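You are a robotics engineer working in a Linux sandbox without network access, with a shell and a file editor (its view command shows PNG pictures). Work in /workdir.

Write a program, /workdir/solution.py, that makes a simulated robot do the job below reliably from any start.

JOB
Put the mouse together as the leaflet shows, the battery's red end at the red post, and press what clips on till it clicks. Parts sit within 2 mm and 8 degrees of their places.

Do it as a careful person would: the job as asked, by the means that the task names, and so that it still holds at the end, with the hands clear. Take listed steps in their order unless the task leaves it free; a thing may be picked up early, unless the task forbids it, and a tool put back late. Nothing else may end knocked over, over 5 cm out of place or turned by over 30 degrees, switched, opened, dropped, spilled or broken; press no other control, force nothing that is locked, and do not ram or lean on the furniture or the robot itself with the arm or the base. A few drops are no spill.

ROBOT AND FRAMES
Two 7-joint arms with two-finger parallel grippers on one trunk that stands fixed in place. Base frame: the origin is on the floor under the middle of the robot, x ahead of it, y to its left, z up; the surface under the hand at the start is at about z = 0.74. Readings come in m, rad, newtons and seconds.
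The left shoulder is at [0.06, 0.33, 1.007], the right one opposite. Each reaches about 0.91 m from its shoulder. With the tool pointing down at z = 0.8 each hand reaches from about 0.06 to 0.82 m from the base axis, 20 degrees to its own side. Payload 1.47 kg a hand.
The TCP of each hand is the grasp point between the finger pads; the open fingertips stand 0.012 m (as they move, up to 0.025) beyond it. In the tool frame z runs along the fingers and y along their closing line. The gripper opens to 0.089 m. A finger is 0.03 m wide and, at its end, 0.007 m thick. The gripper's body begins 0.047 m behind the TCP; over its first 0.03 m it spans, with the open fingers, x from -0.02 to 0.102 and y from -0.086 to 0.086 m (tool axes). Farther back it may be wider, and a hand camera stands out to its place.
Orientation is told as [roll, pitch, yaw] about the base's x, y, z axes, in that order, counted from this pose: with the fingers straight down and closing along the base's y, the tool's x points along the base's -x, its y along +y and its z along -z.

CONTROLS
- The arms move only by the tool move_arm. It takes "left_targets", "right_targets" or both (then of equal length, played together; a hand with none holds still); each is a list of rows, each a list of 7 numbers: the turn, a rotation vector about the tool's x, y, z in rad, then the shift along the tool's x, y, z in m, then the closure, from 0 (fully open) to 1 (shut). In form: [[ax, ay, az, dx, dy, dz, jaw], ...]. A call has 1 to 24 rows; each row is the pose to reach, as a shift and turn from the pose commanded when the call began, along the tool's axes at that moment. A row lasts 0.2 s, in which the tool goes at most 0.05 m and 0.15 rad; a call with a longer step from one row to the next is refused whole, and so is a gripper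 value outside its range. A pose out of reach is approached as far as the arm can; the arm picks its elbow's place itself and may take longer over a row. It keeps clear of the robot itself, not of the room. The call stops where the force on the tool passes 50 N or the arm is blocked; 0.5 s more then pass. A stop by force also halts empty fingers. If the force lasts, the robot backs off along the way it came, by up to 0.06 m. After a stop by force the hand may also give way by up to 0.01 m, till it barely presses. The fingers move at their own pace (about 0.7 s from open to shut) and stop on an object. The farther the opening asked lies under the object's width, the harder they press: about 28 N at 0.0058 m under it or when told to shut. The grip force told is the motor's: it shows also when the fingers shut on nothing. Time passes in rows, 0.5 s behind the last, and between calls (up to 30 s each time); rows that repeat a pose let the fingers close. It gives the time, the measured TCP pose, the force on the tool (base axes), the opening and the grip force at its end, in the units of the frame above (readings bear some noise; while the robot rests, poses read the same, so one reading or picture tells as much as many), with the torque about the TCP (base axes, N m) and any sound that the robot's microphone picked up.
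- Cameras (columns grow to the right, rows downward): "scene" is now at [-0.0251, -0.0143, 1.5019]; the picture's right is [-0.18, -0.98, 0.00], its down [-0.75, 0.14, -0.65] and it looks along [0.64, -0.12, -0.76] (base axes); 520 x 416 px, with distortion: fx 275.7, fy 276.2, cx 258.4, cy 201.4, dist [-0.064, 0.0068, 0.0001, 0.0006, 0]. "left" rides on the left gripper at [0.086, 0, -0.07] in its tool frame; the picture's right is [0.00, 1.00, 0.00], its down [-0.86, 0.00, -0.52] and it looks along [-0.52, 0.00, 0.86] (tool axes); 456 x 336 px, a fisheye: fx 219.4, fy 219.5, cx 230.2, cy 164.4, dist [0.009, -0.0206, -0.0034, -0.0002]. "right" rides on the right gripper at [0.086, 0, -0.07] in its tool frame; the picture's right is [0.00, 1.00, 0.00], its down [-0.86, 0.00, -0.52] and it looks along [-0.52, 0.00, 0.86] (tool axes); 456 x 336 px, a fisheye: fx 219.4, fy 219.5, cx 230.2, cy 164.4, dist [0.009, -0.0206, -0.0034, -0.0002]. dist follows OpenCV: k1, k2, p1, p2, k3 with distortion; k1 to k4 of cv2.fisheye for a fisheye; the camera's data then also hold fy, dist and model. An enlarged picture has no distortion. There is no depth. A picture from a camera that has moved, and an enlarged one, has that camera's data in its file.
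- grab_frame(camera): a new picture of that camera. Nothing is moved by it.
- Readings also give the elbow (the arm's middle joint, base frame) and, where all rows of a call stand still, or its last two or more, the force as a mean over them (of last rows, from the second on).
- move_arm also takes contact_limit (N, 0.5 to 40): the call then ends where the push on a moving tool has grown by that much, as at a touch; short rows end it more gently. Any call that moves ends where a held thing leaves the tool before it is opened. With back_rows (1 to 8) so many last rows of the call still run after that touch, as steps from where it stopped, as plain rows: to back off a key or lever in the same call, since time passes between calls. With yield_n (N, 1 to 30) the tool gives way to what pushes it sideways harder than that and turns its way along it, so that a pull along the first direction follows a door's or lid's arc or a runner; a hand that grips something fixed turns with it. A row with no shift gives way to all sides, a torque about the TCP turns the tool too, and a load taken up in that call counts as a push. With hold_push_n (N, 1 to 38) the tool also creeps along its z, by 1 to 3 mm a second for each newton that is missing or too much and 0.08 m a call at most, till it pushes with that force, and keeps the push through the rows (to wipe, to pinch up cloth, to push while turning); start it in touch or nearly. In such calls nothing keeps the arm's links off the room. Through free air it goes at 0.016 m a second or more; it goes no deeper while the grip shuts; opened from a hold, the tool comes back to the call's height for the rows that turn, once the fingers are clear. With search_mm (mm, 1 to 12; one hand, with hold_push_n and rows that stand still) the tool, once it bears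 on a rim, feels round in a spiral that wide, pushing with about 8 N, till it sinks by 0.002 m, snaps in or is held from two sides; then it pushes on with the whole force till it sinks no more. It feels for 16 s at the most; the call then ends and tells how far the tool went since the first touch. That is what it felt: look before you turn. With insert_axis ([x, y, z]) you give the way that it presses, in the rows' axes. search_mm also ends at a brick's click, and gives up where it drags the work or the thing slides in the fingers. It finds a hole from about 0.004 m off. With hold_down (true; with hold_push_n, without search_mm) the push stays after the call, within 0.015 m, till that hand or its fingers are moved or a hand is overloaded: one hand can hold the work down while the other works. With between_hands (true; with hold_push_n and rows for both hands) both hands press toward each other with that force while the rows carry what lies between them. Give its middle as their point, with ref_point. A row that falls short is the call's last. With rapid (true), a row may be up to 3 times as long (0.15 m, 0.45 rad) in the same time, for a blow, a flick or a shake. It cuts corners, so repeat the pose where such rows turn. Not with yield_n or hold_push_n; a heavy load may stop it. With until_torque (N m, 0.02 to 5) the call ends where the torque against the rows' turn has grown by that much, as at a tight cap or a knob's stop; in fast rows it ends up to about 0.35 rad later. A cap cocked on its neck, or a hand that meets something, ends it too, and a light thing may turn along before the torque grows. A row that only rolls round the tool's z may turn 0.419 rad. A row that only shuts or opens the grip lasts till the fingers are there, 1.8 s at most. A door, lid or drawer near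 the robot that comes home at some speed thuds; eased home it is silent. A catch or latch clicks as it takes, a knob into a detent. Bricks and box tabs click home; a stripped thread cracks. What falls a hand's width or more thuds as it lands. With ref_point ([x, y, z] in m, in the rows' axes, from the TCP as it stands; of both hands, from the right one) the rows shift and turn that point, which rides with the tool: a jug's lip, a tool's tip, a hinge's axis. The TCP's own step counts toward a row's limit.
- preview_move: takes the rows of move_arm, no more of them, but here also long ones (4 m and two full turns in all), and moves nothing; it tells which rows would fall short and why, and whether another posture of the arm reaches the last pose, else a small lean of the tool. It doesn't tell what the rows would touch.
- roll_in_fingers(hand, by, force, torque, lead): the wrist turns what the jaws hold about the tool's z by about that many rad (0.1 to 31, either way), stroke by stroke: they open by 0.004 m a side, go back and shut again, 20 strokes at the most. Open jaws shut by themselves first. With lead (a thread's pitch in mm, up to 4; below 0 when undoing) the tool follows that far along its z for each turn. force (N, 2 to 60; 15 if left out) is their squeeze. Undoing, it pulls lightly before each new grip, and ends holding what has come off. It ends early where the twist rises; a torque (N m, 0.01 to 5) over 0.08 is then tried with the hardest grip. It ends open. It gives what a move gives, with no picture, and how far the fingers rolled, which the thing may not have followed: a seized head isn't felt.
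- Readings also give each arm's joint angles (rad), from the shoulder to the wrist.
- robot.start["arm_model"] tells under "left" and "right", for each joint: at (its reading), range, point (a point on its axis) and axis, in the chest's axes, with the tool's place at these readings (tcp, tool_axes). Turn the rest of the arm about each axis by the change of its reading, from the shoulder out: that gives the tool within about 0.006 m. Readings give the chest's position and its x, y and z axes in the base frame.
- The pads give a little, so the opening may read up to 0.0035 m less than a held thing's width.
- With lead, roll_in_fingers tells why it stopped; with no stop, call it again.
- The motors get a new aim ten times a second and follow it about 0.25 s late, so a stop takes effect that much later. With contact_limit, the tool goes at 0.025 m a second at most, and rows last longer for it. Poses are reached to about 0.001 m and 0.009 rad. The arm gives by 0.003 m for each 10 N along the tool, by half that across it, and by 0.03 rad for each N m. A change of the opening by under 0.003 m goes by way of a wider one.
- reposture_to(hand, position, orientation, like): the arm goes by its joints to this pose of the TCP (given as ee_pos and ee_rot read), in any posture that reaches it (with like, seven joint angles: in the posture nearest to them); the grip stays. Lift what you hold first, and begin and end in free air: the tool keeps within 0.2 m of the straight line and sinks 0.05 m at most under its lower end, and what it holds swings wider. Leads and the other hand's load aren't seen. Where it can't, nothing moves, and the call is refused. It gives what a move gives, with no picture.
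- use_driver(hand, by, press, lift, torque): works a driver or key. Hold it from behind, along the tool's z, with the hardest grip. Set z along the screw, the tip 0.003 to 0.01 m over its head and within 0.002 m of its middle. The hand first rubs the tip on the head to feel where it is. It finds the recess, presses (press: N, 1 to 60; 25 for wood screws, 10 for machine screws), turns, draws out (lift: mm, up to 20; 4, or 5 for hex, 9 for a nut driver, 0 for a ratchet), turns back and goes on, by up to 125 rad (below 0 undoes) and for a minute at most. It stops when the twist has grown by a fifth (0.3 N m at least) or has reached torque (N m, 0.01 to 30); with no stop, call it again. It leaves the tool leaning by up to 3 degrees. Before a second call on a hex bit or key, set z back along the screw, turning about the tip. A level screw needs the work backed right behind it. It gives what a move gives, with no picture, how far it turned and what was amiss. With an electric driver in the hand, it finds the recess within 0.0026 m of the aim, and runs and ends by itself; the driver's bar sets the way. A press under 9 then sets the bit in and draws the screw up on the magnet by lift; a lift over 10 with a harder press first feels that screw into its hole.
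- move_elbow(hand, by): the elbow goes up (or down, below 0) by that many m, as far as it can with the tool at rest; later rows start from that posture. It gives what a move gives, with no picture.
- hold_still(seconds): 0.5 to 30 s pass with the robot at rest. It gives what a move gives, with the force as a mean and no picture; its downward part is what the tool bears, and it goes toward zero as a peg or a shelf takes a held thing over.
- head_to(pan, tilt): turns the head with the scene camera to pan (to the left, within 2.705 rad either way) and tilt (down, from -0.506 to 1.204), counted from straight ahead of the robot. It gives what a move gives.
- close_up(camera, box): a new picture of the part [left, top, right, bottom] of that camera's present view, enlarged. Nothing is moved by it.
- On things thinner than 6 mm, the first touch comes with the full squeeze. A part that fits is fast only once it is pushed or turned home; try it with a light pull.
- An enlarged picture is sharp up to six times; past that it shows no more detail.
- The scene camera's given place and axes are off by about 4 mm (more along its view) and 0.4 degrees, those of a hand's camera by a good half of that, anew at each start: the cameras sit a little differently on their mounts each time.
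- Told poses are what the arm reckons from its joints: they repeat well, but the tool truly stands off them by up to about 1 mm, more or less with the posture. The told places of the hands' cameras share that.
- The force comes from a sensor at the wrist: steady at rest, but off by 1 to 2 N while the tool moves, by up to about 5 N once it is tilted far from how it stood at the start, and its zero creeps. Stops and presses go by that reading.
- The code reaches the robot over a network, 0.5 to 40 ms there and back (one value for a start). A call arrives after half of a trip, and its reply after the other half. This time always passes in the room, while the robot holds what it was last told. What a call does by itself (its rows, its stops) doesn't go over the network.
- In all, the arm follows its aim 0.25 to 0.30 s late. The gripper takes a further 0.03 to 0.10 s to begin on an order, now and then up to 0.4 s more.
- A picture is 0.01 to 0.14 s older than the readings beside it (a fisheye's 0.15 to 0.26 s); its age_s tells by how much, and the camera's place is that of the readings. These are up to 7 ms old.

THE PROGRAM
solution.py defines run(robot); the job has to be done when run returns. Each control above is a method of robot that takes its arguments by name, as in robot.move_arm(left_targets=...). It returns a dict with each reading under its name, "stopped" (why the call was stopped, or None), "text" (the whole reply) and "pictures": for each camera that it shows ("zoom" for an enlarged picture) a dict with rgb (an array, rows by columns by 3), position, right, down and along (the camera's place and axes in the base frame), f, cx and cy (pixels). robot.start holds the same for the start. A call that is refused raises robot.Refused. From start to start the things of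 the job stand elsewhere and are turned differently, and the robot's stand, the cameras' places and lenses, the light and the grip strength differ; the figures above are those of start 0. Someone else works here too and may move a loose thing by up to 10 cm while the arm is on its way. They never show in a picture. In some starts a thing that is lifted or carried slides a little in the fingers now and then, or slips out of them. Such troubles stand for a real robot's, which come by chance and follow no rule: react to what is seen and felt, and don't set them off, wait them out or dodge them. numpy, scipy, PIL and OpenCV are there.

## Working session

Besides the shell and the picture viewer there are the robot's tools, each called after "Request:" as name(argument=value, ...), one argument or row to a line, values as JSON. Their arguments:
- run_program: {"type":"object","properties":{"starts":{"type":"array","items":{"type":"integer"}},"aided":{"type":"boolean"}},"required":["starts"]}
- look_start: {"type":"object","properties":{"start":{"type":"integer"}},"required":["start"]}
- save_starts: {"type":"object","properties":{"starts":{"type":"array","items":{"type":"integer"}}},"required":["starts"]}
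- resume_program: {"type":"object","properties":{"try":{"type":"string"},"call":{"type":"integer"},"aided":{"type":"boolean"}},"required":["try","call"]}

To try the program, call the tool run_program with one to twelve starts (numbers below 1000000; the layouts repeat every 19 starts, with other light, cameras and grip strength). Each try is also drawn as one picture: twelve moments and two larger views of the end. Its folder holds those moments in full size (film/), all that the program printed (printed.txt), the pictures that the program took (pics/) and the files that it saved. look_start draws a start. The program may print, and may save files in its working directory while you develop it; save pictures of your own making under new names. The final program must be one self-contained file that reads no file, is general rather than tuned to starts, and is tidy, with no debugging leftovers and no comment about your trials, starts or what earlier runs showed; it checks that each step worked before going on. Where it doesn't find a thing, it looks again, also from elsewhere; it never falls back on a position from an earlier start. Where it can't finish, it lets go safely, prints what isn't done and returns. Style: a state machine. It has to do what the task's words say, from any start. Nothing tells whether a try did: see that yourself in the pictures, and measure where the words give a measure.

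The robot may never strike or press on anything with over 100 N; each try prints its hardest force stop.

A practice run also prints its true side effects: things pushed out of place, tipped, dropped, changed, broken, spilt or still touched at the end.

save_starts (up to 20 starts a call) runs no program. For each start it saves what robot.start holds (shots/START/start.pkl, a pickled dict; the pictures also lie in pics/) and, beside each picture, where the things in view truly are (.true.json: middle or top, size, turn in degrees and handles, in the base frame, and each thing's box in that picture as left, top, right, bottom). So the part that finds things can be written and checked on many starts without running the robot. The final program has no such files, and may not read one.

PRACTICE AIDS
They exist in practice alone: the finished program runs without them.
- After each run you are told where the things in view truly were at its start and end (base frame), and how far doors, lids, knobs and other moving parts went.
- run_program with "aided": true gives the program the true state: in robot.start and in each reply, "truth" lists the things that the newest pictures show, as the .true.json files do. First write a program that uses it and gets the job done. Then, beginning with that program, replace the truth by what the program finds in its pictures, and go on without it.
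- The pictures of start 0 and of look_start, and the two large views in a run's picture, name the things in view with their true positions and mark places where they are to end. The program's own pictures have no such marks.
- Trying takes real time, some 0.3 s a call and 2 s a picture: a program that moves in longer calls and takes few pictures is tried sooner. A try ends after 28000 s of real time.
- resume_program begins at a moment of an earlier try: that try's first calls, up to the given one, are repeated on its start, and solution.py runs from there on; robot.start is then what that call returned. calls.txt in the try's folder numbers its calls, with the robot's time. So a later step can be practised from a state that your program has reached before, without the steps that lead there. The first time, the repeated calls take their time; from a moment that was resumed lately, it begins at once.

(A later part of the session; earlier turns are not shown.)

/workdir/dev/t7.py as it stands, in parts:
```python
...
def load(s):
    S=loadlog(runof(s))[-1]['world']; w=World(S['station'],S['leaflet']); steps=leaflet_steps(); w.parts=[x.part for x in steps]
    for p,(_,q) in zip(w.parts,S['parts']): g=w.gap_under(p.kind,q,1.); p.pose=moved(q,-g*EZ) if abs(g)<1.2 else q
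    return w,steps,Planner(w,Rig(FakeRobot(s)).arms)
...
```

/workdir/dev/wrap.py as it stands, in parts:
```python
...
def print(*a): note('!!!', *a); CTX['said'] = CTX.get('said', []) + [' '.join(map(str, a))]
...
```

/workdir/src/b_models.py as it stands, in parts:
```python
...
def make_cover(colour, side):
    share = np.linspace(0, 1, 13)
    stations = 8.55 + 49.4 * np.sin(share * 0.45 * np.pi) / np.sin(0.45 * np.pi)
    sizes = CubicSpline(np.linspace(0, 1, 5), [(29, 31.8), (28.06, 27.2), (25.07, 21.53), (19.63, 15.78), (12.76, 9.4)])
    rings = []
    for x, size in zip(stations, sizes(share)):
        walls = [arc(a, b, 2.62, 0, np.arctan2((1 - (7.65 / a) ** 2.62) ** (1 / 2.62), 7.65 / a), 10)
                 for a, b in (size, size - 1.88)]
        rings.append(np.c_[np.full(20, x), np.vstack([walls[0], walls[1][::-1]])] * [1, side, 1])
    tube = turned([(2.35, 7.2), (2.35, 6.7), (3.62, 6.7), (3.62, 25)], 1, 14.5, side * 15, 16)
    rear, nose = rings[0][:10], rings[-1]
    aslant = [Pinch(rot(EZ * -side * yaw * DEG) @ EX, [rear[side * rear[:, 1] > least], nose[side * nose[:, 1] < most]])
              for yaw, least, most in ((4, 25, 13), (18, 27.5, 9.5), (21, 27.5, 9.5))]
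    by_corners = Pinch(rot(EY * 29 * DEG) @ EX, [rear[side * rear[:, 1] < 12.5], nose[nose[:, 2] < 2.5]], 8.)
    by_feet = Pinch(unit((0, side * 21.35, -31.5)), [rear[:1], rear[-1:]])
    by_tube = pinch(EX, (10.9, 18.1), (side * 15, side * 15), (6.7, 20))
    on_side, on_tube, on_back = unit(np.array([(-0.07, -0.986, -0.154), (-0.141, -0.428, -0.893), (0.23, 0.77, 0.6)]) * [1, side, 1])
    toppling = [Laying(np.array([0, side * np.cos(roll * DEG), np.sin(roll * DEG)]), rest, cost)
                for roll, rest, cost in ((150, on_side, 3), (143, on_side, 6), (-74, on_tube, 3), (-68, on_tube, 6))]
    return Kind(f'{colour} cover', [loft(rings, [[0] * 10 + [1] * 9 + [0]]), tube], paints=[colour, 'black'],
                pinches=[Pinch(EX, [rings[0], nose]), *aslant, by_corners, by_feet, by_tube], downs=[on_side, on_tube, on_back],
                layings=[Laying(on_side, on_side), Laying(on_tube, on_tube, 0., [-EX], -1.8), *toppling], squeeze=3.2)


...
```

```bash
cd /workdir; cut -c1-170 runs/040_start44/notes.txt | grep "RESULT\|located" | sed 's/e commanded pose is now the measured one//' | head -60
```

```text
[ 169]   located pink cover {2: 3.0} [ -19.44 -106.21  -12.55] e[ 81.1  -4.  -34.1] gap 0.00
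[ 190] RESULT sq3.2 l>mat[-0.1 -1.  -0.2] c2.9 w50.5 lean 9/9 gaps [3.0, 3.0] lift 0 FAIL  50.0
[ 207]   located pink cover {2: 2.8} [ -28.97 -103.34  -12.55] e[ 81.1  -4.  -31.8] gap 0.00
[ 227] RESULT sq2.2 l>mat[-0.1 -1.  -0.2] c2.9 w50.5 lean 9/9 gaps [3.0, 3.0] lift 0 HELD 50.0 49.6 49.6 F2.8 [-0.69  0.35 -1.3 ]
[ 253]   located pink cover {2: 3.3} [ -29.91 -104.71  -12.55] e[ 81.1  -4.  -31.1] gap 0.00
[ 270] RESULT sq1.6 l>mat[-0.1 -1.  -0.2] c2.9 w50.5 lean 9/9 gaps [3.0, 3.0] lift 0 HELD 50.0 49.6 49.6 F1.7 [ 1.03 -0.26 -1.28]
[ 294]   located pink cover {2: 2.8} [ -29.92 -104.76  -12.55] e[ 81.1  -4.  -31.8] gap 0.00
[ 312] RESULT sq3.2 l>mat[-0.1 -1.  -0.2] c2.9 w50.5 lean 9/9 gaps [3.0, 3.0] lift 0 HELD 50.0 50.0 50.0 F5.4 [-0.45 -0.43 -1.5 ]
[ 333]   located pink cover {2: 3.0} [ -29.72 -104.73  -12.55] e[ 81.1  -4.  -31.6] gap 0.00
[ 350] RESULT sq2.2 l>mat[-0.1 -1.  -0.2] c2.9 w50.5 lean 9/9 gaps [3.0, 3.0] lift 0 HELD 50.0 49.6 49.6 F1.9 [-0.01  0.31 -1.78]
[ 371]   located pink cover {2: 3.3} [ -29.58 -105.    -12.55] e[ 81.1  -4.  -31.6] gap 0.00
[ 388] RESULT sq1.6 l>mat[-0.1 -1.  -0.2] c2.9 w50.5 lean 9/9 gaps [3.0, 3.0] lift 0 HELD 50.0 49.6 49.6 F1.2 [ 2.72 -0.26 -1.2 ]
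[ 410]   located pink cover {2: 2.9} [ -29.35 -104.44  -12.55] e[ 81.1  -4.  -32. ] gap 0.00
[ 423] RESULT sq3.2 l>mat[-0.1 -1.  -0.2] c2.9 w50.5 lean 9/9 gaps [3.0, 3.0] lift 0 FAIL  50.0
[ 435]   located pink cover {2: 3.3} [ -28.27 -106.01  -12.55] e[ 81.1  -4.  -32.8] gap 0.00
[ 450] RESULT sq2.2 l>mat[-0.1 -1.  -0.2] c2.9 w50.5 lean 9/9 gaps [3.0, 3.0] lift 0 HELD 50.0 50.0 50.0 F4.2 [ 0.77 -0.78 -1.26]
[ 471]   located pink cover {2: 3.1} [ -27.8  -105.69  -12.55] e[ 81.1  -4.  -32.7] gap 0.00
[ 486] RESULT sq1.6 l>mat[-0.1 -1.  -0.2] c2.9 w50.5 lean 9/9 gaps [3.0, 3.0] lift 0 HELD 50.0 49.6 49.6 F2.0 [ 2.01 -0.32 -1.42]
[ 505]   located pink cover {2: 3.1} [ -28.64 -106.62  -12.55] e[ 81.1  -4.  -33.3] gap 0.00
[ 520] RESULT sq3.2 l>mat[-0.1 -1.  -0.2] c2.9 w50.5 lean 9/9 gaps [3.0, 3.0] lift 0 HELD 50.0 50.0 50.0 F5.9 [ 0.14 -0.71 -1.47]
[ 538]   located pink cover {2: 2.4} [ -28.8  -106.36  -12.55] e[ 81.1  -4.  -33.6] gap 0.00
[ 553] RESULT sq2.2 l>mat[-0.1 -1.  -0.2] c2.9 w50.5 lean 9/9 gaps [3.0, 3.0] lift 0 HELD 50.0 49.6 49.6 F2.8 [ 1.98 -0.32 -1.26]
[ 571]   located pink cover {2: 3.3} [ -29.43 -107.08  -12.55] e[ 81.1  -4.  -33.5] gap 0.00
[ 584] RESULT sq1.6 l>mat[-0.1 -1.  -0.2] c2.9 w50.5 lean 9/9 gaps [3.0, 3.0] lift 0 GONE 50.0 48.3 48.3 F0.0 [-0.47  0.36 -0.2 ]
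[ 586] RESULT sq1.6 l>mat[-0.1 -1.  -0.2] c2.9 w50.5 lean 9/9 gaps [3.0, 3.0] lift 0 FAIL ink cover has slipped out of the fingers 50.0
[ 598]   located pink cover {2: 2.6} [ -28.35 -107.12  -12.55] e[ 81.1  -4.  -33.3] gap 0.00
[ 614] RESULT sq3.2 l>mat[-0.1 -1.  -0.2] c2.9 w50.5 lean 9/9 gaps [3.0, 3.0] lift 0 HELD 50.0 50.0 50.0 F6.2 [ 1.95 -1.33 -0.72]
[ 632]   located pink cover {2: 3.0} [ -28.56 -106.35  -12.55] e[ 81.1  -4.  -33.7] gap 0.00
[ 644] RESULT sq2.2 l>mat[-0.1 -1.  -0.2] c2.9 w50.5 lean 9/9 gaps [3.0, 3.0] lift 0 FAIL  50.0
[ 657]   located pink cover {2: 2.9} [ -27.12 -107.94  -12.55] e[ 81.1  -4.  -34. ] gap 0.00
[ 671] RESULT sq1.6 l>mat[-0.1 -1.  -0.2] c2.9 w50.5 lean 9/9 gaps [3.0, 3.0] lift 0 HELD 50.0 49.6 49.6 F2.8 [-0.15 -0.17 -1.4 ]
[ 689]   located pink cover {2: 3.1} [ -27.54 -108.26  -12.55] e[ 81.1  -4.  -34.1] gap 0.00
[ 703] RESULT sq3.2 l>mat[-0.1 -1.  -0.2] c2.9 w50.5 lean 9/9 gaps [3.0, 3.0] lift 0 HELD 50.0 49.6 49.6 F4.4 [ 0.44 -0.   -1.07]
[ 724]   located pink cover {2: 2.5} [ -28.33 -108.39  -12.55] e[ 81.1  -4.  -34.4] gap 0.00
[ 742] RESULT sq2.2 l>mat[-0.1 -1.  -0.2] c2.9 w50.5 lean 9/9 gaps [3.0, 3.0] lift 0 HELD 50.0 49.6 49.6 F2.2 [ 1.67  0.01 -1.5 ]
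[ 763]   located pink cover {2: 3.0} [ -28.28 -108.6   -12.55] e[ 81.1  -4.  -34.7] gap 0.00
[ 778] RESULT sq1.6 l>mat[-0.1 -1.  -0.2] c2.9 w50.5 lean 9/9 gaps [3.0, 3.0] lift 0 HELD 50.0 49.6 49.6 F1.7 [ 2.03 -0.24 -1.44]
```

```bash
cd /workdir && sed -i 's/squeeze=3.2)/squeeze=2.6)/' src/b_models.py; for s in 40 42 44 45; do echo "-- $s"; grep -B5 -A3 "shut to" runs/038_start$s/notes.txt | cut -c8-170; done
```

```text
-- 40
=== step 4 lens call 404
  located lens {2: 6.2} [-247.45  -46.07    0.  ] e[ -0.    0.  177.4] gap 0.00
  plan r>SEAT c8.5 w9.9 lean 20/20 gaps [3.0, 1.4] lift 0
    sight 4 take lens score 6.4 shift [-0.72  0.28  0.15] turn [ 0.    0.01 -0.24] open 15.1
      free  437 miss [-0.52 -0.17  0.09] F [-0.4  0.1  0.6] 4.0 floor 7.6
!!! take: the fingers shut to 2.9 mm on the lens, not to 9.9 mm
  located lens {2: 6.6} [-245.92  -42.54    0.  ] e[ -0.    0.  140.6] gap 0.00
  plan r>SEAT c8.3 w9.9 lean 10/10 gaps [3.0, 1.0] lift 0
    sight 4 take lens score 6.5 shift [ 0.19 -0.08  0.06] turn [ 0.   -0.03  0.02] open 15.8
-- 42
=== step 3 weight call 303
  located weight {2: 5.4} [-93.19  48.14   8.5 ] e[ 0.   0.  90.9] gap 0.00
  plan l>SEAT c4.7 w12.0 lean 10/10 gaps [3.0, 2.0] lift 0
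    sight 3 take weight score 5.6 shift [0.11 0.09 0.08] turn [-0.01 -0.01  0.08] open 18.4
      free  326 miss [ 0.24 -0.32  0.34] F [ 0.3 -0.2  0.3] 4.0 floor 5.2
!!! take: the fingers shut to 4.8 mm on the weight, not to 12.0 mm
  NOT located weight {2: 0.7, 3: 0.5, 4: 0.4} [-93.08  48.22   8.58] e[ -0.  -0. -29.] gap 0.08
!!! locate: the weight is not where it was thought to be
  located weight {2: 5.7} [-42.51  82.74   8.5 ] e[ 0.   0.  84.4] gap 0.00
-- 44
=== step 1 battery call 153
  located battery {2: 2.3} [-197.12    7.99    6.95] e[180.   -0.  105.8] gap 0.00
  plan l>SEAT c6.3 w13.9 lean 0/0 gaps [3.0, 1.4] lift 5
    sight 1 take battery score 2.3 shift [-0.11 -0.07  0.07] turn [-0.08 -0.02  0.29] open 19.5
      free  178 miss [ 0.33 -0.47  0.38] F [-0.2  0.2  0.5] 4.0 floor 1.6
!!! take: the fingers shut to 7.1 mm on the battery, not to 13.9 mm
  located battery {2: 1.7} [-244.56   26.18    6.95] e[-180.     0.    37.5] gap 0.00
  plan l>SEAT c7.9 w13.9 lean 20/20 gaps [3.0, 1.4] lift 5
    sight 1 take battery score 2.9 shift [ 0.15 -0.48  0.09] turn [-0.03  0.04 -0.2 ] open 19.1
-- 45
=== step 2 weight call 233
  located weight {2: 5.4} [-283.19   26.85    8.5 ] e[ 0. -0. 98.] gap 0.00
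  plan l>SEAT c4.7 w12.0 lean 10/10 gaps [3.0, 2.0] lift 0
    sight 2 take weight score 4.5 shift [-0.04  0.18  0.05] turn [ 0.01 -0.02 -0.01] open 17.7
      free  260 miss [-0.19 -0.19 -0.11] F [0. 0. 0.] 4.0 floor 7.5
!!! take: the fingers shut to 5.3 mm on the weight, not to 12.0 mm
  NOT located weight {2: -1.1} [-283.23   27.02    8.55] e[  0.  -0. -52.] gap 0.05
!!! locate: the weight is not where it was thought to be
  located weight {2: 2.7} [-266.7   -43.87    8.5 ] e[  0.    0.  103.9] gap 0.00
```

```bash
cd /workdir && cat src/f_looking.py; head -40 src/a_geometry.py
```

```text
# ---------------------------------------------------------------- getting about and looking

CRUISE = 110.  # height of the TCP over the mat between two places
# Ways round: how high they go, how far back toward the shoulder and whether the tool is turned upright.
DETOURS = (), (CRUISE - 30,), (CRUISE,), (CRUISE, 0, True), (CRUISE, 70), (CRUISE + 50,), (CRUISE + 50, 140), (CRUISE + 50, 140, True)
SHARPEST = 1316.  # focal length beyond which an enlarged picture of a hand camera shows no more


class Pilot:
    """Moves the hands through free air, one at a time."""

    def __init__(self, rig):
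        self.rig, self.world, self.out = rig, None, None

    def parking(self, arm):
        return arm.posed(np.multiply(PARKING, (1, arm.sign, 1)), np.zeros(3), -0.6 * arm.sign)

    def start(self):
        """Opens the hands and takes the arms aside, into their natural postures."""
        for arm in self.rig.arms:
            arm.jaw = FULL_OPENING
            arm.glide(arm.way(arm.aim, self.parking(arm), arm.spin))
            self.straighten(arm)

    def straighten(self, arm):
        natural = arm.solve(arm.aim)[0][0]
        if np.abs(natural - arm.reading('joint angles')).max() > 0.25:
            self.rig.call('reposture_to', hand=arm.side, position=arm.reading('ee_pos').tolist(),
                          orientation=arm.reading('ee_rot').tolist(), like=natural.tolist())
            arm.aim = arm.pose

    def park(self):
        if self.out:
            self.travel(self.out, self.parking(self.out))
            self.straighten(self.out)
            self.out = None

    def route(self, arm, start, goal, opening, load=()):
        """Poses from one place in free air to another that keep the hand and its load clear of everything, or None."""
        points = self.world.obstacles(self.world.station[:3, 3], far=900)

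        def room(pose):
            return self.world.room(pose, np.array([*arm.boxes(pose, opening), *load]), points)

        def lifted(pose, height, back=0., upright=False):
            (lean, spin), place = arm.attitude(pose), pose[:3, 3]
            place = place + max(self.world.station[2, 3] + height - place[2], 0) * EZ + back * unit((arm.shoulder - place) * [1, 1, 0])
            return arm.within_reach(arm.posed(place, lean * (not upright), spin))

        def wanted(pose):
            return min(20, *(min(free, 0.6 * free) - 1 + 0.1 * max(np.linalg.norm(pose[:3, 3] - place) - 20, 0) for place, free in ends))

        ends, best = [(pose[:3, 3], room(pose)) for pose in (start, goal)], (0.4, None)
        for detour in DETOURS:
            stops = [start, *([lifted(start, detour[0]), lifted(start, *detour), lifted(goal, *detour), lifted(goal, detour[0])]
                              if detour else []), goal]
            poses = [pose for a, b in zip(stops, stops[1:]) if np.abs(a - b).max() > 1e-6 for pose in arm.way(a, b)]
            poses = [arm.within_reach(pose, 4) for pose in poses[:-1]] + [goal]
            if all(room(pose) > wanted(pose) for pose in [*poses, *(blend(a, b, 0.5) for a, b in zip([start, *poses], poses))]):
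                best = max(best, (arm.solve(poses)[1].mean(), poses), key=lambda entry: entry[0])
                if best[0] > 0.85:
                    break
        return best[1]

    def nearest_arm(self, point):
        return min(self.rig.arms, key=lambda arm: np.linalg.norm(point - arm.shoulder) - 40 * (arm is self.out))

    def travel(self, arm, goal, load=(), rest=0):
        if self.out is not arm:
            self.park()
        self.out = arm
        if not load and arm.jaw < arm.opening - 3:
            arm.go(arm.aim)
        poses = self.route(arm, arm.aim, goal, max(arm.jaw, arm.opening), load)
        if poses is None:
            raise Failure(f'no clear way for the {arm.side} hand')
        arm.glide(poses, rest)


class Eyes:
    """Takes the pictures."""

    def __init__(self, rig, pilot):
        self.rig, self.pilot, self.mats = rig, pilot, collections.defaultdict(list)
        self.scene_fix, self.calibrated = np.eye(4), []

    def enlarged(self, camera, box):
        return self.rig.call('close_up', camera=camera, box=[float(edge) for edge in box])['pictures']['zoom']

    def balanced(self, camera, rgb):
        """The picture as it would be in a standard light, going by the mat's colour in it or in the earlier ones."""
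        mat, seen = mat_pixels(rgb), self.mats[camera]
        if mat.mean() > 0.08:
            seen.append(np.median(rgb[mat], axis=0))
        usual = np.median(seen or [MAT_COLOUR], axis=0)
        plausible = mat.mean() > 0.08 and np.abs(np.log(seen[-1] / usual)).max() < 0.3
        return (rgb * MAT_COLOUR / (seen[-1] if plausible else usual)).astype('f4')

    def scene_view(self, boxes):
        """One view made of enlarged pictures of the head's camera."""
        pictures = [self.enlarged('scene', box) for box in boxes]
        focal = min(picture['f'] for picture in pictures)
        spans = [((np.array([[0, 0], p['rgb'].shape[1::-1]]) - [p['cx'], p['cy']]) * focal / p['f']) for p in pictures]
        low, high = np.min(spans, (0, 1)), np.max(spans, (0, 1))
        rgb = np.zeros((*(high - low).astype(int)[::-1], 3), 'u1')
        for picture, span in zip(pictures, spans):
            mapping = np.c_[np.eye(2) * focal / picture['f'], span[0] - low]
            cv2.warpAffine(picture['rgb'], mapping, rgb.shape[1::-1], rgb, cv2.INTER_CUBIC, cv2.BORDER_TRANSPARENT)
        return View(self.balanced('scene', rgb), focal, -low, self.scene_fix @ camera_pose(pictures[0]))

    def head_to(self, pan, tilt):
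        self.rig.call('head_to', pan=float(pan), tilt=float(tilt))
        self.rig.call('hold_still', seconds=1.)

    def hand_view(self, arm, point, half):
        """An enlarged picture from a hand at rest, of so many millimetres to each side of a point."""
        camera, lens = arm.pose @ arm.mount, arm.lens
        seen = apply(inverse(camera), point)
        angle = np.arctan2(np.linalg.norm(seen[:2]), seen[2])
        bent = angle * (1 + sum(k * angle ** (2 * n + 2) for n, k in enumerate(lens['dist'])))
        size = np.array(lens['rgb'].shape[1::-1])
        reach = np.clip(lens['f'] * np.arctan2(half, np.linalg.norm(seen)), size[0] / 2 * lens['f'] / SHARPEST, 150)
        pixel = np.clip([lens['cx'], lens['cy']] + lens['f'] * bent * unit(seen[:2]), reach, size - reach)
        picture = self.enlarged(arm.side, [*(pixel - reach), *(pixel + reach)])
        return View(self.balanced(arm.side, picture['rgb']), picture['f'], (picture['cx'], picture['cy']), camera,
                    [(FINGER, pose) for pose in finger_poses(arm.pose, arm.opening)])

    def viewpoints(self, arm, target, points, but, distance):
        """Poses from which a hand sees a target, each with the share of the points that are in plain view."""
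        world, poses = self.pilot.world, []
        outward = np.cross(unit((target - arm.shoulder) * [1, 1, 0]), EZ)
        for heading, lean, aside in itertools.product(np.arange(12) * 30 * DEG, (0, 17, 34), (0, -20)):
            axes = tool_axes(arm.bearing(target) + heading + 15 * DEG, outward * lean * DEG)
            ray = axes @ rot(EY * -aside * DEG) @ MOUNT[:3, 2]
            if -ray[2] > np.cos(55 * DEG):
                poses.append(frame(axes, target - distance * ray - axes @ MOUNT[:3, 3]))
        obstacles, screens, found = world.obstacles(target), world.screens(but), []
        for pose, reached in zip(poses, arm.solve(poses)[1]):
            if reached and arm.slack(pose) > 8 and world.room(pose, arm.boxes(pose, FULL_OPENING), obstacles) > 15:
                fingers = [(FINGER, finger) for finger in finger_poses(pose, FULL_OPENING)]
                found.append((pose, visible(points, apply(pose, MOUNT[:3, 3]), screens + fingers).mean()))
        return found

    def tour(self, arm, target, points, but, half, distance=175.):
        """Views of a target, one after the other, each from a direction as new as can be had."""
        options, rays = self.viewpoints(arm, target, points, but, distance), []

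        def merit(option):
            pose, share = option
            ray, (lean, spin) = unit(target - apply(pose, MOUNT[:3, 3])), arm.attitude(pose)
            novelty = min([1.] + [np.arccos(min(ray @ other, 1)) for other in rays])
            return 3 * share + 3 * novelty - 2 * abs(ray[2] + 0.8) - np.linalg.norm(lean) - 0.15 * abs(spin - arm.spin)

        while options:
            pose = options.pop(int(np.argmax([merit(option) for option in options])))[0]
            arm.jaw = FULL_OPENING
            self.pilot.travel(arm, pose, rest=5)
            rays.append(unit(target - apply(pose, MOUNT[:3, 3])))
            yield self.hand_view(arm, target, half)

    def calibrate(self, arm):
        """Finds how a hand's camera sits, from views of the base and of its own fingers."""
        world = self.pilot.world
        tour = self.tour(arm, world.base.middle, apply(world.base.pose, BASE.sparse[::9]), world.base, 72)
        views = list(itertools.islice(tour, 4))
        if len(views) < 3:
            raise Failure(f'the {arm.side} hand cannot see the base')
        sights = [(view, BASE.mesh, None) for view in views]
        for opening in (60, 24):
            self.pilot.travel(arm, arm.within_reach(moved(arm.aim, 20 * EZ)))
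            arm.set_jaw(opening, rest=5)
            view = self.hand_view(arm, apply(arm.pose, (0, 0, tip_of(opening) - 10)), opening / 2 + 14)
            sights += [(view, FINGER, finger) for finger in finger_poses(arm.pose, arm.opening)]
        base, change = fit_mount(sights, world.base.pose, world.screens(world.base))
        arm.mount = arm.mount @ change
        if min(judge(BASE, base, [view]).score for view in views) < 0:
            arm.mount = MOUNT
            raise Failure(f'the {arm.side} camera does not show the base as expected')
        if self.calibrated:
            arm.bias = world.base.pose[:3, 3] - base[:3, 3]
            arm.aim = moved(arm.aim, arm.bias)
        else:
            level = frame(rot(turn_between(base[:3, 2], EZ)) @ base[:3, :3], base[:3, 3])
            self.scene_fix = level @ inverse(world.station) @ self.scene_fix
            world.correct(level @ inverse(world.station))
        self.calibrated.append(arm)


class Scout:
    """Finds the station and the parts: roughly with the head's camera, then closely with a hand's."""

    ORDER = CIRCUIT_BOARD, WHEEL, PALM_SHELL, BATTERY, PINK_COVER, GREY_COVER, RECEIVER, LENS, WEIGHT, SWITCH, BUTTON

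    def __init__(self, rig, pilot, eyes):
        self.rig, self.pilot, self.eyes, self.world = rig, pilot, eyes, None
        self.lens, self.glances = rig.readings['pictures']['scene'], []

    def find_station(self):
        """Turns the head to the project board; the world as that shows it, and the view."""
        size = np.array(self.lens['rgb'].shape[1::-1])
        for pan, tilt in itertools.product((0, -0.5, 0.5), (0.87, 0.65)):
            self.eyes.head_to(pan, tilt)
            station = board_in(self.eyes.scene_view([(*0.15 * size, *0.85 * size)]))
            if station is not None:
                self.eyes.head_to(np.arctan2(station[1, 3], station[0, 3]), tilt)
                view = self.overview(station, 80)
                station = board_in(view)
                if station is not None:
                    self.world = self.pilot.world = World(station, leaflet_in(view, station))
                    return view
        raise Failure('the project board is not to be seen')

    def overview(self, station, margin):
        """A sharp view of the mat and of so much of the table round it."""
        camera = self.eyes.scene_fix @ camera_pose(self.rig.call('grab_frame', camera='scene')['pictures']['scene'])
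        corners = list(itertools.product((MAT[0] - margin, MAT[1] + margin), (MAT[2] - margin, MAT[3] + margin), [0]))
        seen = apply(inverse(camera) @ station, corners)
        size, tile = np.array(self.lens['rgb'].shape[1::-1]), self.lens['f'] * np.array([0.33, 0.264])
        pixels = np.clip([self.lens['cx'], self.lens['cy']] + self.lens['f'] * seen[:, :2] / seen[:, 2:], 0, size)
        low, high = pixels.min(0), pixels.max(0)
        lines = [np.linspace(a, b - t, int(np.ceil((b - a - t) / (0.88 * t))) + 1) for a, b, t in zip(low, high, tile)]
        return self.eyes.scene_view([(*corner, *(corner + tile)) for corner in itertools.product(*lines)])

    def survey(self, parts, view):
        """Gives each of the parts its likeliest pose in a view from the head."""
        world = self.world
        view.discount(PROJECT_BOARD.mesh, world.station)
        view.discount(LEAFLET, world.leaflet_pose)
        for part in parts:
            part.pose = None
        for part in sorted(parts, key=lambda part: self.ORDER.index(part.kind)):
            kind, mask = part.kind, world.open_ground(view, [part])
            if kind in ON_STANDS and not part.absent:
                part.pose = world.station @ ON_STANDS[kind]
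                continue
            for spot in part.absent:
                cv2.circle(mask, view.pixels(spot).astype(int), int(kind.mesh.radius * view.scale(spot)), 0, -1)
            pixels = hot_spots(kind, view, view.scale(world.station[:3, 3]), mask, 8)
            guesses = world.search(part, [view], pixels, 1.5)
            part.pose = guesses[0].pose if guesses else None

    def look_round(self, part, places, half, seat):
        """Gives a part its likeliest pose in views that the hands take of some places; it may lie on the mouse."""
        world, guesses = self.world, []
        for place in places:
            tour = self.eyes.tour(self.pilot.nearest_arm(place), place, place[None] + 40 * EZ, part, half, 120 + half)
            views = list(itertools.islice(tour, 2))
            for view in views:
                view.discount(PROJECT_BOARD.mesh, world.station)
            if views:
                pixels = hot_spots(part.kind, views[0], views[0].scale(place), world.open_ground(views[0], [part, *world.mouse]), 6)
                guesses = ranked(guesses + world.search(part, views, pixels, 1.5, [seat]))
            if guesses and guesses[0].score > 2:
                break
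        part.pose = guesses[0].pose if guesses and guesses[0].score > 0.5 else None

    def locate(self, part):
        """Looks at a part from near by, and from several sides; whether it was where it was thought to be."""
        world, kind, middle = self.world, part.kind, part.middle
        views, guesses = [], [Guess(part.pose, 0.)]
        tour = self.eyes.tour(self.pilot.nearest_arm(middle), middle, apply(part.pose, kind.sparse[::5]), part, kind.mesh.radius + 22)
        for view in itertools.islice(tour, 4):
            view.discount(PROJECT_BOARD.mesh, world.station)
            views.insert(0, view)
            if len(views) > 1:
                pixels = [view.pixels(middle), *hot_spots(kind, view, view.scale(middle), world.open_ground(view, [part]), 3)]
                guesses = world.search(part, views, pixels, 1.5, [guess.pose for guess in guesses[:3]])
                if not guesses or guesses[0].score < 0.5 * len(views) - 1.5:
                    break
                rival = max([guess.score for guess in guesses if not kind.alike(guess.pose, guesses[0].pose)], default=-9)
                if guesses[0].score > max(2.2 - 0.4 * len(views), rival + 1.2 - 0.3 * len(views)):
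                    part.pose = world.rested(part, guesses[0].pose, views)
                    return True
        part.absent.append(middle)
        return False

    def glance(self, arm):
        """A view of the whole mouse from where a hand is, its pose set right by the base."""
        base = self.world.base
        view = self.eyes.hand_view(arm, base.middle, 72)
        seen = fit(BASE.mesh, base.pose, [view], (1, 1, 1, 1e-4, 1e-4, 0.003), (10, 7, 5, 3, 3), self.world.screens(base))
        view.pose = base.pose @ inverse(seen) @ view.pose
        return view

    def inspect(self, part, seat):
        """Looks at a part that should be in its seat; whether it is seen there or a little above."""
        kind, screens, views, self.glances = part.kind, self.world.screens(part), [], []
        poses = [part.pose] + [moved(seat, height * EZ) for height in (0, 2.5, 5)]
        middle = apply(seat, kind.mesh.centre)
        arm = self.pilot.nearest_arm(middle)
        for view in itertools.islice(self.eyes.tour(arm, middle, apply(seat, kind.sparse[::5]), part, kind.mesh.radius + 14), 4):
            self.glances.append(self.glance(arm))
            view.pose = self.glances[-1].pose
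            views.append(view)
            if len(views) > 1:
                best = ranked(self.world.refined(kind, pose, views, screens) for pose in poses)[0]
                if best.score > 2.2 - 0.5 * len(views):
                    part.pose = best.pose
                    return True
        return False

    def astray(self, part):
        """Whether the latest glances show plainly that a part has left its place."""
        if len(self.glances) < 2:
            return False
        seen = self.world.refined(part.kind, part.pose, self.glances, self.world.screens(part))
        distance, angle = part.kind.apart(seen.pose, part.pose)
        return seen.score < -1.2 or seen.score > 1.5 and (distance > 1.8 or angle > 8 * DEG)


def camera_pose(picture):
    axes = np.array([picture['right'], picture['down'], picture['along']]).T
    return frame(Rotation.from_matrix(axes).as_matrix(), 1000 * np.array(picture['position']))


def fit_mount(sights, base, screens):
    """The pose of the base and the change of a camera's mount that fit views of the base and of the fingers."""
    spreads = np.r_[20, 20, 20, 0.002, 0.002, 0.02, 4, 4, 4, 0.01, 0.01, 0.01, np.full(3 * len(sights), 0.15)]
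    drift, mount = np.zeros(len(spreads)), np.eye(4)
    drift[12:] = np.ravel([slide(view, mesh, base, (), 14) if pose is None else slide(view, mesh, pose, view.screens, 4)
                           for view, mesh, pose in sights])
    for reach in (7, 6, 5, 4, 3, 3):
        found = []
        for k, (view, mesh, finger) in enumerate(sights):
            own = slice(12 + 3 * k, 15 + 3 * k)
            trace = view.trace(mesh, moved(base if finger is None else finger, drift[own]), screens if finger is None else (), reach)
            if trace is None:
                continue
            rows = np.zeros((len(trace.points), len(spreads)))
            rows[:, own] = pull = view.sensitivity(trace)
            if finger is None:
                rows[:, :6] = np.c_[pull, np.cross(trace.points - base[:3, 3], pull)]
            rows[:, 6:12] = -np.c_[pull @ view.pose[:3, :3], np.cross(trace.points - view.eye, pull) @ view.pose[:3, :3]]
            found.append((rows, trace.offsets, trace.strengths * trace.shares))
        change = robust_step(*map(np.concatenate, zip(*found)), spreads, drift, 0.3 * reach)
        base, drift = moved(twisted(base, change[3:6], base[:3, 3]), change[:3]), drift + change
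        step = frame(rot(change[9:12]), change[6:9])
        mount = mount @ step
        for view in {view for view, _, _ in sights}:
            view.pose = view.pose @ step
    return base, mount
"""Assembles the wireless mouse of the leaflet with two arms.

Every part is found with the hand cameras by fitting its shape to the edges of
several enlarged pictures.  A planner picks a grip that clears the neighbours
both where the part lies and where it belongs; a part that lies the wrong way up
or out of reach is set down and taken again first.  A state machine runs the
steps, and each step is checked before the next begins.

Lengths are in millimetres, except in the calls to the robot.
"""
import collections
import functools
import itertools

import cv2
import numpy as np
from scipy.interpolate import CubicSpline
from scipy.ndimage import minimum_filter1d
from scipy.spatial import ConvexHull, cKDTree
from scipy.spatial.transform import Rotation

# ---------------------------------------------------------------- geometry

DEG = np.pi / 180
EX, EY, EZ = np.eye(3)


def unit(v):
    v = np.asarray(v, float)
    return v / np.maximum(np.linalg.norm(v, axis=-1, keepdims=True), 1e-12)


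def wrap(angle):
    return (angle + np.pi) % (2 * np.pi) - np.pi


def rot(vector):
    return cv2.Rodrigues(np.asarray(vector, float))[0]
```

```bash
cd /workdir && cat > /tmp/t.py <<'EOF'
import pickle,sys
L=pickle.load(open('runs/038_start53/log.pkl','rb'))
last=None
for i,l in enumerate(L):
    T=l.get('truth')
    if not T or l.get('call',0)<640: continue
    s={t['name'].split()[-1]:(tuple(t['centre']),t['yaw'],t['tilt']) for t in T if any(n in t['name'] for n in ('wheel','circuit','base'))}
    if len(s)==3 and s!=last: print(i,l['call'],l['tag'],*['%s %s'%kv for kv in sorted(s.items())]); last=s
EOF
python /tmp/t.py | cut -c1-200 | head -50
```

```text
101 641 8 check base ((0.667, -0.048, 0.761), -90.0, 0) board ((0.668, -0.077, 0.768), -90.0, 0) wheel ((0.668, -0.087, 0.773), -90.0, 18)
110 689 9 check base ((0.667, -0.048, 0.761), -90.0, 0) board ((0.668, -0.076, 0.768), -90.0, 0) wheel ((0.668, -0.086, 0.773), -90.0, 18)
127 812 10 locate base ((0.667, -0.048, 0.761), -93.0, 0) board ((0.665, -0.077, 0.768), -93.0, 0) wheel ((0.665, -0.087, 0.773), -93.0, 18)
145 934 11 locate base ((0.667, -0.048, 0.761), -93.0, 0) board ((0.666, -0.077, 0.768), -93.0, 0) wheel ((0.665, -0.087, 0.773), -93.0, 18)
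175 1154 8 check base ((0.667, -0.048, 0.761), -92.0, 0) board ((0.666, -0.077, 0.768), -93.0, 0) wheel ((0.665, -0.087, 0.773), -93.0, 18)
179 1177 8 check base ((0.667, -0.048, 0.761), -92.0, 0) board ((0.666, -0.077, 0.768), -92.0, 0) wheel ((0.665, -0.087, 0.773), -92.0, 18)
186 1220 8 carry base ((0.666, -0.056, 0.782), -91.0, 22) board ((0.666, -0.081, 0.799), -91.0, 22) wheel ((0.667, -0.087, 0.809), -90.0, 18)
188 1233 8 check base ((0.667, -0.05, 0.762), -91.0, 2) board ((0.667, -0.078, 0.771), -91.0, 2) wheel ((0.667, -0.088, 0.776), -90.0, 16)
192 1258 8 check base ((0.667, -0.049, 0.762), -91.0, 2) board ((0.667, -0.078, 0.771), -91.0, 2) wheel ((0.667, -0.088, 0.776), -90.0, 16)
207 1342 8 carry base ((0.668, -0.056, 0.782), -90.0, 21) board ((0.667, -0.08, 0.799), -90.0, 21) wheel ((0.667, -0.087, 0.809), -91.0, 17)
208 1343 8 carry base ((0.668, -0.056, 0.782), -90.0, 21) board ((0.667, -0.08, 0.799), -90.0, 21) wheel ((0.667, -0.086, 0.809), -91.0, 17)
209 1358 8 check base ((0.667, -0.049, 0.762), -89.0, 2) board ((0.668, -0.077, 0.771), -90.0, 2) wheel ((0.668, -0.087, 0.776), -90.0, 16)
228 1466 8 carry base ((0.666, -0.057, 0.782), -90.0, 21) board ((0.667, -0.081, 0.798), -90.0, 21) wheel ((0.667, -0.087, 0.809), -90.0, 17)
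230 1482 8 check base ((0.667, -0.049, 0.763), -90.0, 3) board ((0.667, -0.078, 0.771), -90.0, 3) wheel ((0.667, -0.088, 0.777), -91.0, 17)
234 1505 8 check base ((0.667, -0.049, 0.762), -90.0, 2) board ((0.666, -0.078, 0.771), -91.0, 2) wheel ((0.667, -0.088, 0.776), -90.0, 16)
238 1532 8 check base ((0.667, -0.049, 0.762), -90.0, 2) board ((0.667, -0.078, 0.771), -91.0, 2) wheel ((0.667, -0.088, 0.776), -90.0, 16)
242 1557 8 check base ((0.667, -0.049, 0.762), -90.0, 2) board ((0.667, -0.077, 0.771), -90.0, 2) wheel ((0.667, -0.087, 0.776), -90.0, 16)
249 1591 8 carry base ((0.667, -0.049, 0.762), -90.0, 2) board ((0.667, -0.078, 0.771), -91.0, 2) wheel ((0.667, -0.087, 0.809), -90.0, 16)
251 1601 8 check base ((0.667, -0.049, 0.762), -90.0, 2) board ((0.667, -0.078, 0.771), -90.0, 2) wheel ((0.667, -0.088, 0.776), -90.0, 16)
255 1624 8 check base ((0.668, -0.049, 0.762), -90.0, 2) board ((0.667, -0.078, 0.771), -90.0, 2) wheel ((0.667, -0.088, 0.776), -90.0, 16)
259 1649 8 check base ((0.667, -0.049, 0.762), -90.0, 2) board ((0.667, -0.077, 0.771), -90.0, 2) wheel ((0.667, -0.087, 0.776), -90.0, 16)
263 1673 8 check base ((0.668, -0.049, 0.762), -90.0, 2) board ((0.667, -0.077, 0.771), -90.0, 2) wheel ((0.667, -0.087, 0.776), -90.0, 16)
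270 1716 8 carry base ((0.667, -0.049, 0.762), -90.0, 2) board ((0.667, -0.077, 0.771), -90.0, 2) wheel ((0.667, -0.088, 0.809), -90.0, 17)
272 1732 8 check base ((0.667, -0.049, 0.762), -90.0, 2) board ((0.668, -0.077, 0.771), -90.0, 2) wheel ((0.667, -0.087, 0.776), -90.0, 16)
276 1755 8 check base ((0.667, -0.049, 0.762), -89.0, 2) board ((0.668, -0.077, 0.771), -90.0, 2) wheel ((0.667, -0.087, 0.776), -90.0, 16)
291 1842 8 carry base ((0.667, -0.049, 0.762), -89.0, 2) board ((0.668, -0.077, 0.771), -90.0, 2) wheel ((0.668, -0.087, 0.809), -91.0, 17)
293 1858 8 check base ((0.667, -0.049, 0.762), -89.0, 2) board ((0.667, -0.077, 0.771), -90.0, 2) wheel ((0.667, -0.087, 0.776), -91.0, 16)
297 1881 8 check base ((0.667, -0.048, 0.762), -89.0, 2) board ((0.667, -0.077, 0.771), -90.0, 2) wheel ((0.667, -0.087, 0.776), -91.0, 16)
301 1904 8 check base ((0.667, -0.048, 0.762), -89.0, 2) board ((0.668, -0.077, 0.771), -90.0, 2) wheel ((0.668, -0.087, 0.776), -91.0, 16)
312 1962 8 carry base ((0.667, -0.048, 0.762), -89.0, 2) board ((0.667, -0.077, 0.771), -90.0, 2) wheel ((0.667, -0.087, 0.809), -90.0, 17)
314 1973 8 check base ((0.667, -0.048, 0.762), -89.0, 2) board ((0.668, -0.077, 0.771), -90.0, 2) wheel ((0.668, -0.087, 0.776), -91.0, 16)
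318 1996 8 check base ((0.667, -0.048, 0.761), -89.0, 0) board ((0.668, -0.077, 0.768), -90.0, 0) wheel ((0.668, -0.087, 0.773), -89.0, 18)
322 2017 12 locate base ((0.667, -0.048, 0.761), -89.0, 0) board ((0.668, -0.077, 0.768), -90.0, 0) wheel ((0.668, -0.086, 0.773), -89.0, 18)
327 2061 12 check base ((0.667, -0.048, 0.761), -89.0, 0) board ((0.668, -0.077, 0.768), -90.0, 0) wheel ((0.668, -0.087, 0.773), -89.0, 18)
331 2083 12 check base ((0.667, -0.047, 0.761), -90.0, 0) board ((0.667, -0.077, 0.768), -90.0, 0) wheel ((0.667, -0.086, 0.773), -90.0, 18)
335 2107 12 check base ((0.668, -0.048, 0.761), -90.0, 0) board ((0.667, -0.077, 0.768), -90.0, 0) wheel ((0.667, -0.086, 0.773), -90.0, 18)
```

```bash
cd /workdir && cat > dev/baseyaw.py <<'EOF'
import pickle,sys,glob
for pre in sys.argv[1:]:
  for d in sorted(glob.glob(f'/workdir/runs/{pre}*')):
    L=pickle.load(open(d+'/log.pkl','rb')); last=None; out=[]
    for i,l in enumerate(L):
        for t in l.get('truth') or []:
            if 'mouse base' in t['name']:
                s=(round(t['yaw']+90),t['tilt'])
                if s!=last: out.append('%s@%s[%d]'%(s[0] if not s[1] else s,l['tag'].replace(' ','')[:5],i)); last=s
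    print(d.split('/')[-1],*out)
EOF
python dev/baseyaw.py 033 035 038 | cut -c1-260; sed -n 1,140p src/e_world.py
```

```text
033_start23 0@0cali[2] -1@4chec[76] 0@5chec[85] -1@10che[150] 0@12che[181]
033_start32 0@0cali[2]
035_start29 0@0cali[2]
035_start33 0@0cali[2] -1@0chec[19] 0@3chec[54]
035_start35 0@0cali[2] 1@12che[165]
035_start37 0@0cali[2] 1@6chec[79] 0@11che[142]
035_start38 0@0cali[2]
035_start39 0@0cali[2]
035_start41 0@0cali[2]
035_start51 0@0cali[2]
038_start40 0@0cali[2] 1@6chec[99]
038_start42 0@0cali[2]
038_start43 0@0cali[2]
038_start44 0@0cali[2]
038_start45 0@0cali[2]
038_start46 0@0cali[2] 1@3chec[50] 0@12che[161]
038_start47 0@0cali[2]
038_start48 0@0cali[2] -1@4chec[63] 0@6chec[83]
038_start49 0@0cali[2]
038_start50 0@0cali[2]
038_start53 0@0cali[2] -3@10loc[127] -2@8chec[175] (-1, 22)@8carr[186] (-1, 2)@8chec[188] (0, 21)@8carr[207] (1, 2)@8chec[209] (0, 21)@8carr[228] (0, 3)@8chec[230] (0, 2)@8chec[234] (1, 2)@8chec[276] 1@8chec[318] 0@12che[331]
038_start60 0@0cali[2] -1@3chec[60] 0@4chec[69]


# ---------------------------------------------------------------- the table and what lies on it

TABLE = 740.
ROAM = 150.  # how far from the mat a part is looked for


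class Thing:
    """A part or a fixture; the pose of a part is None while it is not known where it is."""

    def __init__(self, kind, pose=None):
        self.kind, self.pose = kind, pose
        self.seated, self.absent = False, []  # whether it is part of the mouse, and where it was looked for in vain

    @property
    def middle(self):
        return apply(self.pose, self.kind.mesh.centre)


def inside(points, box, grown=0.):
    x, y = points[..., 0], points[..., 1]
    return (x > box[0] - grown) & (x < box[1] + grown) & (y > box[2] - grown) & (y < box[3] + grown)


class World:
    """What is known of the table.  The station is the frame of the mouse, with its origin on the mat."""

    def __init__(self, station, leaflet):
        self.station, self.leaflet = station, leaflet
        self.base, self.board = Thing(BASE, station), Thing(PROJECT_BOARD, station)
        self.fixtures = [self.base] + [Thing(kind, station @ pose) for kind, pose in STANDS]
        self.parts = []
        baskets = [block(*box, -MAT_HEIGHT, BASKET_HEIGHT) for box in BASKETS]
        shirts = [block(*np.add(box, (25, -25, 25, -25)), BASKET_HEIGHT, SHIRT_HEIGHT) for box in BASKETS]
        self.furniture = Mesh(baskets + shirts)
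        self.furniture_cloud = np.vstack([self.furniture.cloud(6), PROJECT_BOARD.cloud,
                                          apply(leaflet @ LEAFLET_LEAN, LEAFLET.cloud(5))])

    def things(self, but=None):
        return [thing for thing in self.fixtures + self.parts if thing is not but and thing.pose is not None]

    def screens(self, but=None):
        furniture = [(PROJECT_BOARD.mesh, self.board.pose), (self.furniture, self.station), (LEAFLET, self.leaflet_pose)]
        return furniture + [(thing.kind.mesh, thing.pose) for thing in self.things(but)]

    @property
    def leaflet_pose(self):
        return self.station @ self.leaflet @ LEAFLET_LEAN

    def obstacles(self, about, but=None, fine=0., far=400.):
        """Points on the things and the furniture round a place; within the fine distance they lie close together."""
        clouds = [apply(self.station, self.furniture_cloud)]
        for thing in self.things(but):
            clouds.append(apply(thing.pose, thing.kind.sparse))
            if np.linalg.norm(thing.middle - about) < fine + thing.kind.mesh.radius:
                points = apply(thing.pose, thing.kind.cloud)
                clouds.append(points[np.linalg.norm(points - about, axis=1) < fine])
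        points = np.vstack(clouds)
        return points[np.linalg.norm(points - about, axis=1) < far]

    def room(self, pose, boxes, points):
        """How far some boxes, given in the frame of a pose, stay from the points and from the furniture under them."""
        corners = apply(pose, corners_of(boxes))
        least = (corners[:, 2] - self.ground(corners)).min()
        local = apply(inverse(pose), points[points[:, 2] > corners[:, 2].min() - least])
        local = local[((local > boxes[:, 0].min(0) - least) & (local < boxes[:, 1].max(0) + least)).all(1)]
        for low, high in boxes:
            least = min(least, np.linalg.norm(np.maximum(np.maximum(low - local, local - high), 0), axis=1).min(initial=least))
        return least

    def correct(self, change):
        self.station = change @ self.station
        for thing in [self.board, *self.things()]:
            thing.pose = change @ thing.pose

    @property
    def mouse(self):
        return [self.base] + [part for part in self.parts if part.seated]

    def neighbours(self, part, within):
        """The loose parts that come so near to a part, the nearest first."""
        tree = cKDTree(apply(part.pose, part.kind.sparse))
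        gaps = {other: tree.query(apply(other.pose, other.kind.sparse))[0].min()
                for other in self.parts if other is not part and other.pose is not None and not other.seated}
        return sorted((other for other in gaps if gaps[other] < within), key=gaps.get)

    def floor(self, points, grown=0.):
        """The height of the mat or the table under the points."""
        return self.station[2, 3] - MAT_HEIGHT * ~inside(apply(inverse(self.station), points), MAT, grown)

    def ground(self, points):
        """The height of the furniture under the points: mat, table, baskets, leaflet and the wall beside them."""
        local = apply(inverse(self.station), points)
        height = -MAT_HEIGHT * ~inside(local, MAT)
        for basket in BASKETS:
            height = np.where(inside(local, basket, -25), SHIRT_HEIGHT, np.where(inside(local, basket, -3), BASKET_HEIGHT, height))
        height = np.where(local[..., 0] > TABLE_END, 2000, height)
        local = apply(inverse(self.leaflet), local)
        slope = np.minimum(local[..., 1] * np.tan(LEAFLET_SLOPE), LEAFLET_LENGTH * np.sin(LEAFLET_SLOPE)) - MAT_HEIGHT + 3
        behind = inside(local, (-LEAFLET_WIDTH / 2, LEAFLET_WIDTH / 2, 0, LEAFLET_LENGTH))
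        return self.station[2, 3] + np.where(behind, slope, height)

    def gap_under(self, kind, pose, doubt=0.):
        """How far a part is above the floor, as little as the doubt about the mat's rim allows."""
        points = apply(pose, kind.sparse)
        return np.clip(0, *((points[:, 2] - self.floor(points, grown)).min() for grown in (doubt, -doubt)))

    def relief(self, points):
        """The height of the floor under the points, or of the mouse where they are over it."""
        def cells(points):
            return tuple(np.moveaxis(np.clip((points - self.base.middle)[..., :2] / 2 + 45, 0, 89).astype(int), -1, 0))

        cloud, heights = np.vstack([apply(thing.pose, thing.kind.cloud) for thing in self.mouse]), np.zeros((90, 90))
        np.maximum.at(heights, cells(cloud), cloud[:, 2])
        return np.maximum(heights[cells(points)], self.floor(points))

    def laid(self, kind, view, pixel, attitude):
        """The poses in which a part, seen at a pixel, rests on the table, the mat or the mouse."""
        height = self.station[2, 3] - ((kind.mesh.hull - kind.mesh.centre) @ attitude[2]).min()
        origins = np.array([view.on_level(pixel, height + level) for level in np.arange(-MAT_HEIGHT, 37)]) - attitude @ kind.mesh.centre
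        points = origins[:, None] + kind.sparse @ attitude.T
        near_mouse = np.linalg.norm(origins - self.base.middle, axis=1).min() < 120
        gaps = np.abs([(points[..., 2] - under(points)).min(1) for under in (self.floor, self.relief)[:1 + near_mouse]])
        return [frame(attitude, origin) for origin in origins[(gaps < gaps.min(1, keepdims=True) + 0.1).any(0)]]

    def clashes(self, part, pose):
        """Whether a part at this pose would be well inside of the furniture or of another thing."""
        points = apply(pose, part.kind.sparse)
        near = [thing for thing in self.things(part)
                if np.linalg.norm(thing.middle - points.mean(0)) < thing.kind.mesh.radius + part.kind.mesh.radius]
        under = np.maximum(self.ground(points), self.relief(points) if self.base in near else 0)
        return (under > points[:, 2] + 4).mean() > 0.2 or any(
            (thing.kind.depth(apply(inverse(thing.pose), points)) > -1).mean() > 0.5 for thing in near if thing not in self.mouse)

    def open_ground(self, view, shown):
        """A mask of where a picture shows the mat or the table round it, and no things but those to be shown."""
        pixels = np.mgrid[:view.size[0]:4, :view.size[1]:4].T + 1.5
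        level = self.station[2, 3]
        free = inside(apply(inverse(self.station), view.on_level(pixels, level)), MAT, ROAM)
```

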